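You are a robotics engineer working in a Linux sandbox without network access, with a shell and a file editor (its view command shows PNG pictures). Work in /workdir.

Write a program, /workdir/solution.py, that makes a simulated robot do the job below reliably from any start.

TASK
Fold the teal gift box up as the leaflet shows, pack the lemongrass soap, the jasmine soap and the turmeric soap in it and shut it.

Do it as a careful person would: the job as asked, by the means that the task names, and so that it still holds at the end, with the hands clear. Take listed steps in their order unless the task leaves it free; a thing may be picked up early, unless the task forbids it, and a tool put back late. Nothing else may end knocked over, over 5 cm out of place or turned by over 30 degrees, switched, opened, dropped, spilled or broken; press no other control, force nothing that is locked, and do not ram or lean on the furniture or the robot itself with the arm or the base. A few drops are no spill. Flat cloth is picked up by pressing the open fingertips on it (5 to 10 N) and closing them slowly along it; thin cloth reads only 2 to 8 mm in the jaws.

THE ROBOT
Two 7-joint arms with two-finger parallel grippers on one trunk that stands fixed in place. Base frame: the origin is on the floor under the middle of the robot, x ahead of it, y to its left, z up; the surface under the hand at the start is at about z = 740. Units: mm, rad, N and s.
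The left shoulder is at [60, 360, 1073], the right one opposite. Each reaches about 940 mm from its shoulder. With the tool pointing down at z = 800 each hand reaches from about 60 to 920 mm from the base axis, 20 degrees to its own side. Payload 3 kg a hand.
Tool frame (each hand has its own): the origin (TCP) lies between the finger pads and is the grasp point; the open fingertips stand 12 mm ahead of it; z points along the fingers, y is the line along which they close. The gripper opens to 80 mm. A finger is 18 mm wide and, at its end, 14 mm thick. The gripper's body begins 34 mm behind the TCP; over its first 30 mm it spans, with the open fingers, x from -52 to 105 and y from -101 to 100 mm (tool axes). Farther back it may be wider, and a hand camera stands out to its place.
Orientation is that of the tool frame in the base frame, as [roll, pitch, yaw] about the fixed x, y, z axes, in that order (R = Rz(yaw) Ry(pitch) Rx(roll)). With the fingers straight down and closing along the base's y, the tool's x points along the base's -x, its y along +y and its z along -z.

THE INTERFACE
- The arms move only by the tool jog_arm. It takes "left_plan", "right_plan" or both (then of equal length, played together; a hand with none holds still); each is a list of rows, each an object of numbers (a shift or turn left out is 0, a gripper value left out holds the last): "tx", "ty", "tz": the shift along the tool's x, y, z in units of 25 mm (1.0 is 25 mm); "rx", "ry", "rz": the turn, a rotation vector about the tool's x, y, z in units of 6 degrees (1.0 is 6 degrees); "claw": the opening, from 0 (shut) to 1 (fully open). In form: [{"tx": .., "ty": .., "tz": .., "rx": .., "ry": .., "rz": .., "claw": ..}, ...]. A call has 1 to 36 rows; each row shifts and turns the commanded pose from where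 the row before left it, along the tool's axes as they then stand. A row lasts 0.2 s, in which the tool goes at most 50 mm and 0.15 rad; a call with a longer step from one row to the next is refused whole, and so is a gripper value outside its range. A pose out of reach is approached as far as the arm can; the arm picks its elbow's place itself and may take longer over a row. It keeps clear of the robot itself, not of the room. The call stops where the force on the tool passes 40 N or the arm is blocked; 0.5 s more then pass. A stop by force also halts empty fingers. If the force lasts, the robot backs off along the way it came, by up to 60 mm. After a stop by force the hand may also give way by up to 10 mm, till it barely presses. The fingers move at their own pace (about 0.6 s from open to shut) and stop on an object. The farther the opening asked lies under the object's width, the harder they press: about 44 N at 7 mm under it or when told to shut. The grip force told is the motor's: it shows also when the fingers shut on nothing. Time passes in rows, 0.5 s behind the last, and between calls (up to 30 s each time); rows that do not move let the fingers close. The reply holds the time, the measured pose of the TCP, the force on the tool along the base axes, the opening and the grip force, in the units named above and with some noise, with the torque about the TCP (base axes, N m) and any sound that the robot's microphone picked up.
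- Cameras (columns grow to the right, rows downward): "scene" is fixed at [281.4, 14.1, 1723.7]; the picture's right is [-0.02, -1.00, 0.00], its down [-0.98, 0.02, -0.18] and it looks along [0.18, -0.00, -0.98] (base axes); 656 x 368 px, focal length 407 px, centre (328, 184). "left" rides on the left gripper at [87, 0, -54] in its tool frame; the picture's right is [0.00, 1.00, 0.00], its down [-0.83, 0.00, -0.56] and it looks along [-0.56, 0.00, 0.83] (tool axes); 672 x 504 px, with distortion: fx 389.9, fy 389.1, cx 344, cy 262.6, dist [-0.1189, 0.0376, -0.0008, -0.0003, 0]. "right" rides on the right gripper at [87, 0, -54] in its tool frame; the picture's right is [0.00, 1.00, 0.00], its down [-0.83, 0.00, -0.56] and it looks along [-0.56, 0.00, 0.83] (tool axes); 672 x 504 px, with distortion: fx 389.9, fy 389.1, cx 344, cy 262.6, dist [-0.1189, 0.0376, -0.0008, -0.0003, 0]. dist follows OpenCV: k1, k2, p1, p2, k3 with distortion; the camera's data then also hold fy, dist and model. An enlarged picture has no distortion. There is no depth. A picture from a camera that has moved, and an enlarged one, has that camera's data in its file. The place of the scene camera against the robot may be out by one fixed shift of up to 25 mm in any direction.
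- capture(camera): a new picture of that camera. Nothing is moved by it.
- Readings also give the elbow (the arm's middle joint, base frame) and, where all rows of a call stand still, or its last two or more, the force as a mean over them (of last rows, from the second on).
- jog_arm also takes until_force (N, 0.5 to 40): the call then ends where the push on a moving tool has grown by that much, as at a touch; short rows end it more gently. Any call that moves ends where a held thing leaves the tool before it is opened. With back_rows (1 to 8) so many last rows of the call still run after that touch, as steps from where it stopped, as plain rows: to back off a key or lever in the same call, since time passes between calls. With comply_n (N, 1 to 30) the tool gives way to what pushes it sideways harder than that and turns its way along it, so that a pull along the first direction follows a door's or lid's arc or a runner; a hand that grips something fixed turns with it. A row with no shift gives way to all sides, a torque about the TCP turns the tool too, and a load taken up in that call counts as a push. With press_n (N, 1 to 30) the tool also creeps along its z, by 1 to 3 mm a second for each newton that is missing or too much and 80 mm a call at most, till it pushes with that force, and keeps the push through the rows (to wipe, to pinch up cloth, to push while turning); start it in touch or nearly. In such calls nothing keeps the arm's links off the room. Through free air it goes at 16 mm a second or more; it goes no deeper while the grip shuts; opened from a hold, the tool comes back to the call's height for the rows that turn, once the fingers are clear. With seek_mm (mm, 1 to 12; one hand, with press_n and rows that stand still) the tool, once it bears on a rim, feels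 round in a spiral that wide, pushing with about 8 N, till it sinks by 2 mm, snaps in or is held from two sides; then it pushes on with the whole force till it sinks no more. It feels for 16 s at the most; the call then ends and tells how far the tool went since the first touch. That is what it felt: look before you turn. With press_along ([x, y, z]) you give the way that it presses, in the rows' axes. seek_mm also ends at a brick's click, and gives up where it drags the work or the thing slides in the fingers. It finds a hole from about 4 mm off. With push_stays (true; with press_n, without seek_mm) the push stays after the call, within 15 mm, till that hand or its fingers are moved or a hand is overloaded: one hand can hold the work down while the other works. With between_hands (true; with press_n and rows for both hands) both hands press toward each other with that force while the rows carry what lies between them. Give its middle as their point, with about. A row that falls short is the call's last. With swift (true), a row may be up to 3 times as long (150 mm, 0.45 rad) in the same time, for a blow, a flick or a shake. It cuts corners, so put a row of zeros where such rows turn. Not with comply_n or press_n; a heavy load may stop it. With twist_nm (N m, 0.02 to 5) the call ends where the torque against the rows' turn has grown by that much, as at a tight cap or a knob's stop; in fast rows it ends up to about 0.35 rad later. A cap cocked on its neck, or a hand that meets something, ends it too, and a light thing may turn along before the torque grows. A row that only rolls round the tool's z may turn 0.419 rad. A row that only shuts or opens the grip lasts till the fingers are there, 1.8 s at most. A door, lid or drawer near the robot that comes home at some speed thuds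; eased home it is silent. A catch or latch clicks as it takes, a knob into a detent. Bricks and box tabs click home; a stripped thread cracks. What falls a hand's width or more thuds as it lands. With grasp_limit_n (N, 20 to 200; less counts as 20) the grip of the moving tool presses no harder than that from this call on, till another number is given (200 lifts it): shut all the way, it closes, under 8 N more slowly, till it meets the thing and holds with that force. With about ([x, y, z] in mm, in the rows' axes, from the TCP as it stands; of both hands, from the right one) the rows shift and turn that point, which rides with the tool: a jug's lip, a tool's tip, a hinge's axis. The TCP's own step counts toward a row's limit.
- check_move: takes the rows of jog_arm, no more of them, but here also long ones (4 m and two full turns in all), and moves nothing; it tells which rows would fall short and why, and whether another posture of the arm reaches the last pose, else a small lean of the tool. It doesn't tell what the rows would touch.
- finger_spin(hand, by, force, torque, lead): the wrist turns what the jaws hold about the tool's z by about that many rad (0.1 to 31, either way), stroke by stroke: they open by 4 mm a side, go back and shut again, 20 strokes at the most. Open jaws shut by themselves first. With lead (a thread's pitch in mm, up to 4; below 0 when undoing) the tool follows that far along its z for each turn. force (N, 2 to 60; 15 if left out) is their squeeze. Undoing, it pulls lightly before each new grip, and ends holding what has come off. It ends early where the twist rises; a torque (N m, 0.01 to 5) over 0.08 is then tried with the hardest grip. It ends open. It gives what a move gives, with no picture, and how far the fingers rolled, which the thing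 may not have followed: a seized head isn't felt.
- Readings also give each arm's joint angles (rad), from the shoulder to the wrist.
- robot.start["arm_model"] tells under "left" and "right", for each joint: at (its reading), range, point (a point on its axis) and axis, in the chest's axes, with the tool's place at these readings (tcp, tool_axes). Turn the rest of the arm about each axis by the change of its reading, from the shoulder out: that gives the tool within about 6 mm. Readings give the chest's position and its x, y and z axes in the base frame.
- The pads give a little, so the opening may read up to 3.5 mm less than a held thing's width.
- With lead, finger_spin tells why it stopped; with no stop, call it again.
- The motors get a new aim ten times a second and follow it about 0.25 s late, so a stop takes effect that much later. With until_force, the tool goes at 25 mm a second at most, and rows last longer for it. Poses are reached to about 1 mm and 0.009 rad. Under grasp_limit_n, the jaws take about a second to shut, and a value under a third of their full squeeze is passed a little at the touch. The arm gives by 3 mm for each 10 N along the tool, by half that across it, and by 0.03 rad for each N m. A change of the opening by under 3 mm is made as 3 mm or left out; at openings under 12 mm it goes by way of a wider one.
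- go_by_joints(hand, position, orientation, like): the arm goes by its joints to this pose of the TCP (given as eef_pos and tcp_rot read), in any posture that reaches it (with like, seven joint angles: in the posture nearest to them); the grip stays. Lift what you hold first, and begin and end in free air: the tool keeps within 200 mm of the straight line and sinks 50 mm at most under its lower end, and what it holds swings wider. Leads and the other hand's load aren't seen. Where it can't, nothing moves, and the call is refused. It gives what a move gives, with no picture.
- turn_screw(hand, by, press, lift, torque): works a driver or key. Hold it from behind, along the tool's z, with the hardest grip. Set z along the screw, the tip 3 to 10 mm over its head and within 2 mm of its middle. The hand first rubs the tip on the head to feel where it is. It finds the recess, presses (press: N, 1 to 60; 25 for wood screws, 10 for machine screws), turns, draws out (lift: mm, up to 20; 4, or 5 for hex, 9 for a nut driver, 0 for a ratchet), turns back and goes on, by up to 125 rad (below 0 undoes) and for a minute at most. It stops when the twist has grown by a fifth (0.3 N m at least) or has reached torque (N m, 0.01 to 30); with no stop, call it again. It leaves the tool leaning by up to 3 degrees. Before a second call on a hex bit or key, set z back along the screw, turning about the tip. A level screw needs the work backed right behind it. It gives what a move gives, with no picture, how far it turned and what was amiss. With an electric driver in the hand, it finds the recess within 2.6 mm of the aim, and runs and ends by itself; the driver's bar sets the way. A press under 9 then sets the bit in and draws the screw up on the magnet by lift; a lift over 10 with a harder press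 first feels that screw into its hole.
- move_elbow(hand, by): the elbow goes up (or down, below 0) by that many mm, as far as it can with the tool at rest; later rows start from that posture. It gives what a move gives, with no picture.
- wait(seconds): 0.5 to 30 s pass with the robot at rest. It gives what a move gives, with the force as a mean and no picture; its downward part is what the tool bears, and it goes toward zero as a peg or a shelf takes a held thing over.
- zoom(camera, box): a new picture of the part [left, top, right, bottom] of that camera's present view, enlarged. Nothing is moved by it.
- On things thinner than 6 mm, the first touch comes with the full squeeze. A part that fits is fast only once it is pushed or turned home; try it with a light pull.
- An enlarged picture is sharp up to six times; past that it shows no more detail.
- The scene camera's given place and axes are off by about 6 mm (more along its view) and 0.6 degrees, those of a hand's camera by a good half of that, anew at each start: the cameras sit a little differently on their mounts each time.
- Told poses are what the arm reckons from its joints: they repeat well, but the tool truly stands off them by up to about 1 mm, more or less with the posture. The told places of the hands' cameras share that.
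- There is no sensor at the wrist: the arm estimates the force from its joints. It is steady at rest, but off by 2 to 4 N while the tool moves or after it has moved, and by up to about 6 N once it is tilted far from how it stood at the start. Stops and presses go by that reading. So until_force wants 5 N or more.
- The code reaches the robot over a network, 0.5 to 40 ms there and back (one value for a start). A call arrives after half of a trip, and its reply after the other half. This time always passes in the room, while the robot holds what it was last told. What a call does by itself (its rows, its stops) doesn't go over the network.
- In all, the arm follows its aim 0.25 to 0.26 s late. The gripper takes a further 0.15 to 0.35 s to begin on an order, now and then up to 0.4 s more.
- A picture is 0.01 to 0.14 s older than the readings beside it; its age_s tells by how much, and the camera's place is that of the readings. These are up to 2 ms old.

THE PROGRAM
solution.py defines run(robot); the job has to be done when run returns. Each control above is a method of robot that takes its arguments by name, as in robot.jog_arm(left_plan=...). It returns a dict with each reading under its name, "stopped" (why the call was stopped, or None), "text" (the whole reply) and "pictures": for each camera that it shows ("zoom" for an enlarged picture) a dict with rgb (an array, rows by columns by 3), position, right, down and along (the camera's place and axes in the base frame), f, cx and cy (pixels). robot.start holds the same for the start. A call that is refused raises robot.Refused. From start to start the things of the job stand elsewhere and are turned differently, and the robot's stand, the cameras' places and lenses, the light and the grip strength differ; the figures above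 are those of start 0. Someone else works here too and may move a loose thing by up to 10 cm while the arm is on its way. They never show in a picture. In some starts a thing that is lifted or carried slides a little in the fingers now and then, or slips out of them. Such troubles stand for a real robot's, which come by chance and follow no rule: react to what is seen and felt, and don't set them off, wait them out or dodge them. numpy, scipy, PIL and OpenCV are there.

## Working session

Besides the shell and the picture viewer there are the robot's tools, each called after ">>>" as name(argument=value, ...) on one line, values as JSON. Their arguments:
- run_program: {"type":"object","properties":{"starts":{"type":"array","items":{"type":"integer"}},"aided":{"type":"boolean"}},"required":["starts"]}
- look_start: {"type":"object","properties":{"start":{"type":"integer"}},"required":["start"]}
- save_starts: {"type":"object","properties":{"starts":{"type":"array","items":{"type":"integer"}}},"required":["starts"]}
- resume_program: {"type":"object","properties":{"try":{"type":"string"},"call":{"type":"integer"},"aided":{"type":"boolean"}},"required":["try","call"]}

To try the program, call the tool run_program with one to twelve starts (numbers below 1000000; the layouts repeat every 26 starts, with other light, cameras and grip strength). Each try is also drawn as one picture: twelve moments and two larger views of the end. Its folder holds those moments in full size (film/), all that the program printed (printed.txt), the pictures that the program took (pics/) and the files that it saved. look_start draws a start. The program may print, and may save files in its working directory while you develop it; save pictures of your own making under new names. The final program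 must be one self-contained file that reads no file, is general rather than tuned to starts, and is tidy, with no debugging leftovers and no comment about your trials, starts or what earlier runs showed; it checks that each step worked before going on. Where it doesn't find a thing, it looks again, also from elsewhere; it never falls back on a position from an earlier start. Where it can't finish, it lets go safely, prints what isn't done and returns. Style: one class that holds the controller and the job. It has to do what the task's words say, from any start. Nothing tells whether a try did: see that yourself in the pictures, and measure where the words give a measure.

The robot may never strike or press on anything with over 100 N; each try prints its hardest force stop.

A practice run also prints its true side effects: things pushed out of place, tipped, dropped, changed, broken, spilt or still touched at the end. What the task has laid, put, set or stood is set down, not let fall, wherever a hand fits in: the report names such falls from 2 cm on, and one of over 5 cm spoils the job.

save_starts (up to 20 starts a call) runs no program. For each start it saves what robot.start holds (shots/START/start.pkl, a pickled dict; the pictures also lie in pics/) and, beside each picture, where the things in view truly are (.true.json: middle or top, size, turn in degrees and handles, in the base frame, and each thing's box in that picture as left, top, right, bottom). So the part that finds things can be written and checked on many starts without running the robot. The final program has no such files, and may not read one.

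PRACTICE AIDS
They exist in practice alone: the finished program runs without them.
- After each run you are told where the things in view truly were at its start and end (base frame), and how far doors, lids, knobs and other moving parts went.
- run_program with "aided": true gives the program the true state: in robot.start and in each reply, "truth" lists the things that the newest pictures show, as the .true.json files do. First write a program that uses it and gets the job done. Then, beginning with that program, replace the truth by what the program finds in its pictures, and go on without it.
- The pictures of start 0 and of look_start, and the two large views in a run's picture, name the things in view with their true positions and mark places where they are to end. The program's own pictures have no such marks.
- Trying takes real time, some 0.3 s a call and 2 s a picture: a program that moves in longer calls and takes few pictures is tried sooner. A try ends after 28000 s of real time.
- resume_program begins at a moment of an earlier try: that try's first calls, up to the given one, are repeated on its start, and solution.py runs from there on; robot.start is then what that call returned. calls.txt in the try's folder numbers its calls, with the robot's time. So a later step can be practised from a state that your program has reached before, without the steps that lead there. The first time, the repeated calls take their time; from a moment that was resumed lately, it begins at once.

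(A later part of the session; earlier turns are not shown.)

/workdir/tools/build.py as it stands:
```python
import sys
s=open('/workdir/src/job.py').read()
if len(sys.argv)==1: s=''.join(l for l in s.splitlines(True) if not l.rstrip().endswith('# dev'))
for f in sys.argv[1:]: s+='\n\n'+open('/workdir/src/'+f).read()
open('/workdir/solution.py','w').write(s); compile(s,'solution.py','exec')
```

```bash
cd /workdir; sed -n 860,1357p src/job.py
```

```text
        step = at(*spot, z - floor)
        if on_edge:     # tilted past its balance, it lies down
            step = self.to(*spot, 23, sign * 90, (0, -sign * 42), frame=BASE)
            self.carry(hand, self.shifted(step, (0, 0, 25)))
        self.put(hand, step, 80)
        self.soaps[name], self.on_edge[name] = np.array([*spot, 0 if on_edge else self.soaps[name][2]]), False

    # ------------------------------------------------------------------ moving the box

    def station(self):
        """The x at which the box is worked on: on the table, within reach, with room for the hands before the leaflet."""
        if not self.locked():
            return min(self.room(0, 110) - 275, max(480, self.front_edge + 182))
        return max(self.nearest, min(self.room(0, 110) - 353, max(440, self.front_edge + 35)))

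    def next_place(self, place, stride, swing):
        """Where to slide the box next on its way to the station, or None if it is there.

        A box that is far off is first drawn back from the leaflet, then centred, then turned.
        """
        if self.is_shut() or (np.abs(place - (self.station(), 0, 0)) < (9, 20, 4)).all():
            return None
        here = np.array([*placed(place, (MIDDLE, 0)), place[2]])
        goal = np.array([self.station() + MIDDLE, 0, 0])
        if abs(here[1]) > 60 or abs(here[2]) > 10:
            goal[0] = min(goal[0], self.room(0, 240) - 240)
            if here[0] > goal[0] + 20:
                goal[1:] = here[1:]
            elif abs(here[1]) > 40:
                goal[2] = here[2]
        way = goal - here
        goal = here + way / max(1, np.hypot(*way[:2]) / stride, abs(way[2]) / swing)
        return np.array([*placed(goal, (-MIDDLE, 0)), goal[2]])

    def in_the_way(self, point, margin=0):
        """Whether a soap here would be under the working hands, near the leaflet or a shoulder, or on the box's way."""
        x, y = point
        if abs(y) < 220 + margin or x > self.room(y, 110) - 140 - margin or self.cramped(point, margin):
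            return True
        outline = cv2.convexHull(np.float32(np.vstack(self.box_shapes(BASE))[:, :2]))
        place = self.next_place(self.place, 15, 5)
        while place is not None:
            if cv2.pointPolygonTest(outline, within(place, point).tolist(), True) > -55 - margin:
                return True
            place = self.next_place(place, 15, 5)
        return False

    def slide_box(self, goal):
        """Slide the box to a place under the fingertips of both hands, which go a little farther as they creep."""
        u, apart = (0, 62) if self.creased else (MIDDLE, 85)

        def at(hand, share, z):
            start, end = placed(self.place, (u, 0)), placed(goal, (u, 0))
            frame = (*(start + share * (end - start)), (share - 0.55) * (goal[2] - self.place[2]))
            return self.to(0, SIDE[hand] * apart, z, SIDE[hand] * 90, (5, SIDE[hand] * 8), pace=6, claw=12, frame=frame)

        self.stand_by()
        for hand in SIDE:
            self.set_elbow(hand, SIDE[hand] * max(SIDE[hand] * at(hand, share, 0)["pose"][1] for share in (0, 1)))
        self.move({hand: [{**at(hand, 0, 170), "pace": 35, "claw": 80}] for hand in SIDE})
        self.confirm()
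        self.move({hand: [{**at(hand, 0, 50), "pace": 25}] for hand in SIDE})
        for hand in SIDE:
            self.land(hand, at(hand, 0, BOARD + 2.5), 16)
        self.move({hand: [*(at(hand, share, self.aim[hand][2]) for share in np.linspace(0.1, 1.15, 8)), STILL]
                   for hand in SIDE})
        self.move({hand: self.ascent(hand, 90) for hand in SIDE})

    def drag_box(self, goal):
        """Draw the box to a place by its front wall."""
        hand = "left" if self.place[1] > 20 else "right"

        def at(z, pace=35, frame=None):
            return self.to(-57.5, 0, z, SIDE[hand] * 90, pace=pace, frame=frame)

        self.approach(hand, {**at(90), "claw": 26}, height=170)
        self.confirm()
        self.go(hand, at(55), at(28, 6), {"claw": 17}, {"claw": 0}, STILL, at(28, 10, goal), STILL, {"claw": 26},
                grasp_limit_n=20)
        self.go(hand, at(90, 15, goal), grasp_limit_n=200)

    def arrange(self):
        """Clear the soaps out of the way and bring the box to its station."""
        for _ in range(16):
            for name in self.loose():
                if self.in_the_way(self.soaps[name][:2]) and not self.in_tray(self.soaps[name][:2]):
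                    self.put_aside(self.grasp(name, ALL_GRIPS, 6), name)
            goal = self.next_place(self.place, 130, 60)
            if goal is None:
                return
            (self.drag_box if self.locked() else self.slide_box)(goal)
            self.place = goal
            views = self.overview(outs=(200,))
            if not self.measure(views):
                self.survey()
        raise RuntimeError("the box does not follow the hand")

    def settle(self, states=(), upset=False):
        """See to it that the box is at its station with room round it, and tell in which of these states it is."""
        for _ in range(6):
            try:
                if upset:
                    self.survey(states)
                    self.arrange()
                self.stand_by()
                views = [self.look(hand) for hand in SIDE]
                if self.measure(views, states) and not self.cluttered(views) and not self.strayed():
                    return views
            except self.troubles as trouble:
                print("While arranging things:", trouble)
                self.let_go()
            upset = True
        raise RuntimeError("the box cannot be brought to where it is worked on")

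    def strayed(self):
        return not self.is_shut() and (np.abs(self.place - (self.station(), 0, 0)) > (16, 35, 8)).any()

    # ------------------------------------------------------------------ folding

    def hold(self, hand, u, v, opening, force=22):
        """Pin the box down with the fingertips of one hand."""
        def step(z):
            return self.to(u, v, z, SIDE[hand] * 90, (0, SIDE[hand] * 8), claw=opening)

        if self.aim[hand][2] < 10:      # it only shifts its hold
            self.approach(hand, step(15), height=15)
        else:
            self.approach(hand, step(75))
            self.confirm()
        self.land(hand, step(BOARD + 1.1), force)

    def lift_edge(self, hand, name, step, width, angles, sag=0.0):
        """Press a finger's back against the edge of a flat panel and turn the panel up by friction.

        step(out, z) puts the finger's back so far out from the crease.  Gives the table's height and
        how much farther out than expected the edge was felt.
        """
        outward = unit((step(1, 0)["pose"] - step(0, 0)["pose"])[:2])

        def leaning(out, z, pace=6):
            """The hand leans a little, for two fingertips that rub on the table together chatter."""
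            return {"pose": step(out, z + 0.7)["pose"] - (0, 0, 0, 0, *(3 * outward)), "pace": pace, "claw": 0}

        self.approach(hand, leaning(width + 6, 10), height=75)
        table = self.land(hand, leaning(width + 6, 0), 0) - 0.7
        if not angles:
            return table, 0
        self.go(hand, leaning(width + 6, table + 0.6), leaning(width - 1.5, table + 0.6, 2),
                leaning(width - 3.5, table - 0.8, 1.5), STILL)
        give = (self.aim[hand] - self.pose(hand))[:3]
        shift, preload = -3.5 - give[:2] @ outward, max(-give[:2] @ outward, self.preload[name])
        self.preload[name] += 0.8       # should the edge slip off, the finger presses harder next time
        path = []
        for angle in angles:
            (cos, sin), radius, fade = ray(angle), width - sag * angle, 1 - angle / 120
            path.append(leaning(shift + radius * cos + 1.5 * sin - preload * fade,
                                table + radius * sin + 1.5 * (1 - cos) + give[2] * fade - angle / 15))
        self.go(hand, *path, STILL)
        return table, shift

    def fold_up(self, hand, name, hinge, azimuth, grab, seconds, *holds):
        """Turn a panel up at a point of its crease, get a finger behind it and bend it over, grab mm from the crease.

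        The other hand pins the box with the first of the holds for the lifting and with the last for the bending.
        """
        outward = -self.faces[name][0][0, :2]
        width = ((self.corners[name][:, :2] - hinge) @ outward).max()
        final, shift = self.bend[name.split()[-1]], 0

        def step(out, z, pace=6):
            return self.to(*(hinge + outward * (out + shift + FINGER)), z, azimuth, pace=pace)

        def behind(angle):
            cos, sin = ray(angle)
            if angle <= 90:
                return step(width * cos + 1.5 * sin - 2.5 * cos ** 2,
                            max(table + 1.5, 1.5 * (1 - cos) + width * (sin - 1) + grab))
            return step(grab * cos + 1.5 * sin, 1.5 * (1 - cos) + grab * sin)

        self.hold(OTHER[hand], *holds[0])
        table, shift = self.lift_edge(hand, name, step, width, range(4, 41, 4) if self.angle[name] < 10 else ())
        self.go(hand, step(width + 5, max(table + 2, self.pose(hand)[2] - 4)), step(width + 5, table + 1.5), STILL)
        for hold in holds[1:]:
            self.hold(OTHER[hand], *hold)
        self.go(hand, *map(behind, np.arange(15, final, 6)), behind(final), STILL, STILL)
        self.pause(seconds)
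        self.go(hand, *map(behind, np.arange(final, 90, -12)), step(max(16, width * ray(final / 2)[0]), grab + 2, 8),
                step(24, 60, 15))

    def fold_side(self, hand):
        sign = SIDE[hand]
        self.fold_up(hand, f"{hand} side", np.array([-22, sign * 96.5]), sign * 180, 27, 8, (28, -sign * 50, 80))
        self.angle.update({f"{hand} front ear": -12, f"{hand} back ear": -12})

    def fold_ear(self, hand, end):
        """Pinch an ear and swing it round its crease into the box."""
        sign, way, final = SIDE[hand], 1 if end == "back" else -1, self.bend["ear"]

        def at(angle, z=21, pace=8, claw=None):
            u, v = (58.2, 96.5) + 40 * ray(-angle)
            return self.to(way * u, sign * v, z, sign * (90 + way * (90 - angle)), pace=pace, claw=claw)

        first = max(0, self.angle[f"{hand} {end} ear"])
        self.hold(OTHER[hand], 0, -sign * 64, 50, 18)
        self.approach(hand, at(first, claw=36), height=80)
        self.go(hand, {"claw": 0}, STILL, *map(at, np.arange(first + 7.5, final, 7.5)), at(final), STILL, STILL)
        self.pause(6)
        self.go(hand, *map(at, np.arange(final - 7.5, 87, -7.5)), at(87), {"claw": 30}, at(87, 60, 12))

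    def front_step(self, out, z, pace=6, gap=0):
        """A step that puts the back of the right hand's farther finger so far out from the front wall's crease."""
        return self.to(-61.5 - out - FINGER - gap / 2, -58, z, -90, pace=pace, claw=gap)

    def front_rim(self):
        """How far out from the crease and how high over it the front wall's free edge is."""
        return ray(np.cumsum([self.angle[name] for name in FRONT])) @ (39, 7, 39.5)

    def lift_front(self):
        """Bend the flat front wall till its edge stands clear of the table."""
        self.hold("left", 100, 28, 80, 26)
        self.lift_edge("right", "front wall", self.front_step, 85.5, [*range(2, 20, 2), *range(20, 57, 3)], sag=1 / 15)
        self.go("right", self.front_step(62, 75))
        self.angle.update(zip(FRONT, (12, 7, 0)))

    def unroll_front(self):
        """Press a front wall that has curled up without locking flat again."""
        def at(u, z):
            return self.to(u, -28, z, -90, pace=6, claw=0)

        self.hold("left", 125, 50, 80, 26)
        self.approach("right", at(-10, 30))
        self.go("right", at(-95, 30), at(-116, 20), at(-125, BOARD + 1), STILL, until_force=20)
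        self.pause(10)
        self.angle.update(zip(FRONT, (12, 22, 6)))

    def fold_front(self):
        """Raise the front wall by its edge, roll it over the ears and push its tabs home."""
        rim, gap = self.front_rim(), 30

        def behind(angle):
            out, z = min(82.5 - angle / 15, np.hypot(*rim) - 4) * ray(angle) + 1.5 * ray(angle - 90)
            return self.front_step(out, max(z - 9.5, 1.5), gap=gap)

        def rolled(wall, curl):
            out, z = 39 * ray(wall) + 7 * ray(wall + 0.58 * curl) + 23.5 * ray(wall + curl) + 1.5 * ray(wall + curl - 90)
            return self.front_step(out, z + 1.5, gap=gap)

        def astride(u, z):
            return self.to(u, -58, z, -90, pace=3 if z > 10 else 2)

        self.hold("left", 100, 28, 80, 26)
        self.approach("right", self.front_step(rim[0] + 10, max(rim[1] - 16, 1.5), gap=gap))
        self.go("right", *map(behind, np.arange(np.degrees(np.arctan2(*rim[::-1])), 66, 4)), behind(68), STILL)
        self.go("right", *map(rolled, (62, 70, 77, 83, 86, 86, 86), (25, 28, 33, 42, 55, 66, 76)), STILL)
        self.go("right", rolled(86, 90), *map(astride, (-54.5, -51.5, -49.5, -49), (40, 28, 15, 6)), STILL, until_force=25)
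        self.push_tabs_home()

    def push_tabs_home(self):
        """Squeeze the inner wall upright with both hands, for its tabs drag on the floor, then press on its top."""
        def at(hand, u, z, pace, claw=None):
            return self.to(u, SIDE[hand] * 58, z, SIDE[hand] * 90, (0, 5 * (hand == "left")), pace=pace, claw=claw)

        self.rise("left", 70)
        self.go("left", at("left", 90, 70, 20, claw=40), at("left", -49.5, 70, 25), STILL, at("left", -49.5, 9, 6))
        self.clicks = 0
        for gap in (24, 18, 13, 0, 0):
            self.move({hand: [at(hand, -63 + max(gap, 10) / 2, 8.5, 2, gap), *[STILL] * 4] for hand in SIDE}, may_stop=True)
        if max(self.reading[hand + "_grip_width"] for hand in SIDE) < 5:
            raise RuntimeError("the front wall has slipped off the finger")
        self.go("left", {"claw": 22}, STILL, at("left", -58, 54, 8), at("left", -52, 54, 8, claw=0), STILL,
                at("left", -52, 46, 2))
        for left, right in ((38, 6), (35, 3), (32, 0), (31, -4)):
            steps = {"left": [at("left", -52, left, 1), STILL, STILL], "right": [at("right", -58, right, 1), STILL, STILL]}
            if self.move(steps, may_stop=True) or self.clicks >= 2:
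                break
        self.go("right", at("right", -58, 7, 3), {"claw": 22 if self.clicks else 70}, STILL, at("right", -58, 90, 8))
        if self.clicks:
            self.go("left", at("left", -52, 31.5, 1), STILL, STILL, may_stop=True)
        self.rise("left", 90, pace=8)
        self.angle.update({f"{side} front ear": 90 for side in SIDE})
        self.angle.update(FRONT_STATES[-1 if self.clicks else -2])

    def fold_wing(self, hand):
        sign = SIDE[hand]
        self.fold_up(hand, f"{hand} wing", np.array([168, sign * 92]), sign * 180, 21, 8,
                     (124, -sign * 22, 60), (128, -sign * 56, 60))

    def fold_flap(self):
        """Crease the flap only lightly: its spring against the front wall is what keeps the lid shut."""
        self.fold_up("left", "flap", np.array([213.5, 26]), 90, 21, 2, (135, -50, 80, 26))

    def fold_back(self):
        """Take the lid by its right wing and stand it up together with the back wall."""
        def at(angle, out=13, pace=8):
            u, z = (61.5, BOARD / 2) + 88.5 * ray(angle) + out * ray(angle + 90)
            return self.to(u, -91.5, z, 0, (25 - angle, 0), pace=pace)

        first, final = self.angle["back wall"], self.bend["wall"]
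        self.hold("left", -72, 55, 80)
        self.approach("right", {**at(first, 70), "claw": 30}, height=150)
        self.go("right", at(first, 50), at(first), {"claw": 0}, STILL)
        self.go("right", *map(at, np.arange(first + 5, final, 5)), at(final), STILL)
        self.pause(20)
        self.go("right", *map(at, range(85, 54, -5)), {"claw": 24}, STILL, at(55, 45))

    def crease(self, name, fold, *args):
        """Fold a panel, further each time, till it keeps its angle."""
        kind = name.split()[-1]
        wanted, slack, _, most = CREASES[kind]
        for _ in range(5):
            folded = self.attempt(fold, *args)
            if folded:
                self.angle[name] = wanted
            self.settle([{name: angle} for angle in range(0, 126, 3)], upset=not folded)
            if self.angle[name] >= wanted - slack:
                return
            if folded and self.angle[name] > wanted / 2:
                self.bend[kind] = min(most, self.bend[kind] + (wanted - self.angle[name]) / KEPT)
        raise RuntimeError(f"the {name} does not stay folded")

    def lock_front(self):
        action = None
        for _ in range(10):
            if action == self.fold_front and self.angle["wall top"] + self.angle["inner wall"] > 35:
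                action = self.unroll_front
            else:
                action = self.fold_front if self.front_rim()[1] > 12 else self.lift_front
            self.settle(FRONT_STATES, upset=not self.attempt(action))
            if self.locked():
                self.angle.update(FRONT_STATES[-1])
                self.creased = [name for name in self.creased if name not in FRONT]
                return
        raise RuntimeError("the front wall's tabs do not catch")

    def locked(self):
        return self.angle["front wall"] > 80 and self.angle["wall top"] + self.angle["inner wall"] > 160

    # ------------------------------------------------------------------ packing and shutting

    def place_soap(self, name):
        hand = self.grasp(name, END_GRIPS, 13)
        if self.on_edge[name]:
            self.put_aside(hand, name)
            return
        sign, v = SIDE[hand], SOAPS[name][1]

        def at(v, z, u=SOAP_U):
            return self.to(u, v, z, sign * 90, pace=25)

        here = {"pose": self.aim[hand]}
        if self.in_tray(here["pose"][:2]):
            self.carry(hand, self.shifted(here, (0, 0, 46), pace=8))
        else:
            self.carry(hand, self.shifted(here, (0, 0, 32), pace=10), at(sign * 200, 45, 35), at(sign * 170, 61, 20))
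            self.confirm()
        self.carry(hand, at(v, 61))
        self.put(hand, at(v, BOARD + 13), 73)

    def lies_packed(self, views, name):
        spot = SOAP_U, SOAPS[name][1]
        if not self.find_soap(views, name, placed(self.place, spot)) or self.on_edge[name]:
            return False
        u, v = within(self.place, self.soaps[name][:2]) - spot
        return abs(u) < 28 and abs(v) < 7 and abs(wrap(self.soaps[name][2] - self.place[2], 180)) < 10

    def pack(self, name):
        """Lay a soap at its place in the box, and see to it that those before it are still at theirs."""
        due = [*self.packed, name]
        for _ in range(7):
            self.attempt(self.place_soap, self.loose()[0])
            views = self.settle()
            self.packed = [soap for soap in due if self.lies_packed(views, soap)]
            if self.packed == due:
                return
            self.settle(upset=True)
        raise RuntimeError(f"the {self.loose()[0]} soap does not get into the box")

    def close_lid(self):
        """Swing the lid over with the right hand while the left one stops the box and then tucks the flap in."""
        def tilted(point, roll, out, pace=8, claw=80):
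            u, z = point + out * ray(-roll)
            return self.to(u, -22, z, -90, (roll, 0), pace=pace, claw=claw)

        def push(angle):
            """A finger's back pushes the lid; the hand stays shut while the lid leans away, which spares reach."""
            wall, roll = np.interp(angle, (48, 80, 100), (48, 77, 90)), np.interp(angle, (70, 130), (10, 35))
            point = on_lid(wall, angle - wall, np.interp(angle, (60, 100, 140), (97, 90, 85)))
            if angle <= 75:
                point = on_lid(wall, angle - wall, 113) + (1.5 * ray(angle)[0], 0) - 16 * ray(90 - roll)
            gap = 0 if angle <= 75 else 80
            return tilted(point, roll, gap / 2 + FINGER, claw=gap)

        def rock(lid, pace=3):
            """One fingertip backs the back wall; the other bears on the lid."""
            heel = np.array([63.0, 25.0])
            return tilted(heel, np.degrees(np.arccos((heel - on_lid(90, lid, 0)) @ ray(lid) / 80)) - lid, -40, pace)

        def front(u, v, z, pace=35, claw=None, lean=30):
            return self.to(u, v, z, 180, (-lean, 0), pace=pace, claw=claw)

        def tuck(lid, flap, radius=22, back=0, pace=3):
            u, z = on_lid(90, lid, 113, 0) + radius * ray(90 + lid + flap) + 1.5 * ray(lid + flap)
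            return front(u - 7.6 - back, 22, max(z, 51.5) - 4.4, pace)

        def together(**steps):
            """Move both hands, each by as much farther as its arm has given way."""
            self.move({hand: [self.shifted(step, (self.aim[hand] - self.pose(hand))[:3] * (1, 0, 1)), STILL]
                       for hand, step in steps.items()})

        u, z = on_lid(self.angle["back wall"], self.angle["lid"], 113) - (61.5, 0)
        first = min(np.degrees(np.arctan2(z, u)) - 9, 94)
        self.set_elbow("left")
        start = push(first)
        self.approach("right", {**start, "pose": np.r_[start["pose"][:2], max(185, z + 70), start["pose"][3], 0, 0]})
        self.approach("left", front(-90, 0, 90, claw=70, lean=12))
        self.confirm()
        self.go("left", front(-85, 0, 20, 10), front(-71, 0, 12, 3))
        self.go("right", {**start, "pace": 15}, *map(push, np.arange(72, first, -6)[::-1]), STILL)
        self.go("right", {**push(max(88, first)), "pace": 20}, *[STILL] * 4, *map(push, range(95, 146, 5)))
        self.go("left", front(-100, 0, 20, claw=0), front(-100, 22, 70))
        self.go("right", rock(62, 4), rock(66), STILL)
        self.go("left", tuck(66, 35, back=30, pace=35), tuck(66, 35, pace=10))
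        for lid, flap, radius in ((66, 55, 22), (66, 70, 22), (66, 85, 22), (66, 100, 22), (66, 112, 22), (66, 114, 22),
                                  (69, 112, 23), (72, 109, 23), (74, 107, 21), (76, 105, 17), (78, 103, 14)):
            together(left=tuck(lid, flap, radius), right=rock(lid))
        self.go("left", front(-100, 22, 70, 10))
        for lid in (84, 87, 90, 92):
            self.go("right", rock(lid, 1), STILL)
        self.pause(6)
        self.go("right", rock(80, 2), STILL, self.shifted(rock(80), (15, 0, 40), pace=6), self.to(50, -100, 180, -90))
        self.go("left", front(-85, 22, 110, lean=12), self.to(30, 125, 175, 90, claw=80))
        self.angle.update({"back wall": 88, "lid": 92, "flap": 88})

    def shut(self):
        for _ in range(4):
            closed = self.attempt(self.close_lid)
            self.pause(5)
            self.settle(LID_STATES, upset=not closed)
            if self.is_shut():
                return
        raise RuntimeError("the lid does not stay shut")

    def is_shut(self):
        return self.angle["back wall"] > 80 and self.angle["back wall"] + self.angle["lid"] > 174

    # ------------------------------------------------------------------ the job

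    def attempt(self, action, *args):
        """Try an action; if it runs into trouble, let go and tell so."""
        try:
            action(*args)
        except self.troubles as trouble:
            print("Trying again:", trouble)
            self.let_go()
            return False
        return True

    def prepare(self):
        self.calibrate()
        self.settle(upset=True)

    def free_front(self):
        """The lid is worked on with the whole floor on the table and a hand between the box and the robot."""
        self.nearest = max(350, self.front_edge + 68)
        self.settle()

    def steps(self):
        """What is to be done: for each step its name, its method and the method's arguments."""
        def creases(fold, pattern, *cases):
            names = [pattern.format(*case) for case in cases]
            return [(f"fold the {name}", self.crease, name, fold, *case) for name, case in zip(names, cases)]

        hands = [(hand,) for hand in SIDE]
        return [("make room for the work", self.prepare),
                *creases(self.fold_side, "{} side", *hands),
                *creases(self.fold_ear, "{} {} ear", *((hand, end) for hand in SIDE for end in ("back", "front"))),
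                ("lock the front wall", self.lock_front),
                *creases(self.fold_wing, "{} wing", *hands),
                *creases(self.fold_flap, "flap", ()),
                ("make room for the lid", self.free_front),
                *creases(self.fold_back, "back wall", ()),
                *((f"pack the {name} soap", self.pack, name) for name in SOAPS),
                ("shut the lid", self.shut)]

    def run(self):
        steps = self.steps()
        for index, (_, method, *args) in enumerate(steps):
            try:
                method(*args)
            except self.troubles as trouble:
                print(f"Giving up: {trouble}. Not done:", "; ".join(step[0] for step in steps[index:]))
                self.attempt(self.let_go)
                return
        print("The box is folded, packed and shut.")


def run(robot):
    GiftBoxJob(robot).run()
```

```bash
cd /workdir; cat tools/soaptest.py; timeout 500 ./py tools/soaptest.py 085 2>&1 | tail -60
```

```text
"""re-run all logged find_soap calls"""
import off,sys,numpy as np,cv2,glob,pickle,os,re
import job as J
from multiprocessing import Pool
def one(run):
    j=off.make(int(run.split('start')[1])); out=[]; seen=set()
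    sts=sorted(glob.glob(f'/workdir/runs/{run}/state*.pkl'))
    st=[pickle.load(open(s,'rb'))['job'] for s in sts]; st=[s for s in st if s['front_edge'] is not None]
    if not st: return []
    j.front_edge,j.far_edge=st[0]['front_edge'],st[0]['far_edge']
    for l in open(f'/workdir/runs/{run}/log.txt'):
        m=re.match(r'\s+soap (\w+) (\[.*?\])',l)
        if not m: continue
        name,ns=m.group(1),eval(m.group(2))
        if ns[0]>620 and run.startswith('064'): continue
        if len(sys.argv)>2 and ns[0]<int(sys.argv[2]): continue
        rec=pickle.load(open(f'/workdir/runs/{run}/views/{ns[-1]}.pkl','rb'))[3:]
        j.mount=rec[6]
        V=off.load(j,run,ns); tp,ang,soap,place,angle,creased,mount,*_=V[-1]['rec']; j.place=place; j.angle=angle; j.creased=creased
        for nm in ([name] if len(ns)!=2 else [k for k in soap if k==name or soap[k]['centre'][2]>754]):
            t=soap.get(nm)
            if t is None: continue
            near=None if len(ns)>2 else np.array(t['centre'][:2])+(5,-5)
            j.on_edge[nm]=t['centre'][2]>760
            r=j.find_soap(V,nm,near); p=j.soaps.get(nm)
            out.append((run,ns,nm,r,np.r_[p[:2]-t['centre'][:2],J.wrap(p[2]-t['yaw']+90,180)] if r else np.full(3,99.),t['centre'][2]-740,getattr(j,'share',0),getattr(j,'on_edge',{}).get(nm),getattr(j,'ratio',0)))
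    return out
runs=[r.split('/')[-2] for r in sorted(glob.glob(f'/workdir/runs/{sys.argv[1] if len(sys.argv)>1 else "*"}*/views'))]
with Pool(2) as p: R=sum(p.map(one,runs,1),[])
for lab,f in(('close',lambda r:len(r[1])==1 and r[5]<14),('over',lambda r:len(r[1])>2 and r[5]<14),('tray',lambda r:r[5]>=14),('standby',lambda r:len(r[1])==2 and r[5]<14)):
    A=np.abs(np.array([r[4] for r in R if f(r)]))
    if len(A): print(lab,len(A),'median',np.median(A,0).round(1),'p90',np.percentile(A,90,0).round(1),'share',np.percentile([r[6] for r in R if f(r) and r[3]],(0,10,50)).round(2),'ratio',np.percentile([r[8] for r in R if f(r) and r[3]],(50,90,100)).round(2))
for r in R:
    if np.abs(r[4]).max()>3.5 or r[7]: print(*r[:4],r[4].round(1),r[5],round(r[6],2),r[7],round(r[8],2))
close 17 median [0.4 0.3 0.3] p90 [1.  1.  0.9] share [0.5  0.74 0.86] ratio [0. 0. 0.]
over 39 median [0.7 0.6 0.8] p90 [1.4 1.1 1.5] share [0.47 0.62 0.76] ratio [0. 0. 0.]
tray 101 median [0.4 0.6 0.5] p90 [1.1 1.1 1.1] share [0.75 0.79 0.84] ratio [0. 0. 0.]
Traceback (most recent call last):
  File "/workdir/tools/soaptest.py", line 32, in <module>
    if len(A): print(lab,len(A),'median',np.median(A,0).round(1),'p90',np.percentile(A,90,0).round(1),'share',np.percentile([r[6] for r in R if f(r) and r[3]],(0,10,50)).round(2),'ratio',np.percentile([r[8] for r in R if f(r) and r[3]],(50,90,100)).round(2))
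                                                                                                              ~~~~~~~~~~~~~^^^^^^^^^^^^^^^^^^^^^^^^^^^^^^^^^^^^^^^^^^^^^^
IndexError: index -1 is out of bounds for axis 0 with size 0
```

```bash
cd /workdir; sed -i 's/^    if len(A): print(lab/    if len(A) and any(f(r) and r[3] for r in R): print(lab/' tools/soaptest.py; timeout 550 ./py tools/soaptest.py 085 2>&1 | tail -40
```

```text
close 17 median [0.4 0.3 0.3] p90 [1.  1.  0.9] share [0.5  0.74 0.86] ratio [0. 0. 0.]
over 39 median [0.7 0.6 0.8] p90 [1.4 1.1 1.5] share [0.47 0.62 0.76] ratio [0. 0. 0.]
tray 101 median [0.4 0.6 0.5] p90 [1.1 1.1 1.1] share [0.75 0.79 0.84] ratio [0. 0. 0.]
085_start125 [478, 479] turmeric False [99. 99. 99.] 12.0 0.86 False 0
```

```bash
cd /workdir; cp src/job.py src/job_086.py; ./py tools/build.py; wc -l solution.py; grep -n "dev\|truth\|open(" solution.py; awk 'length>124' solution.py | wc -l
```

```text
1355 solution.py
0
```

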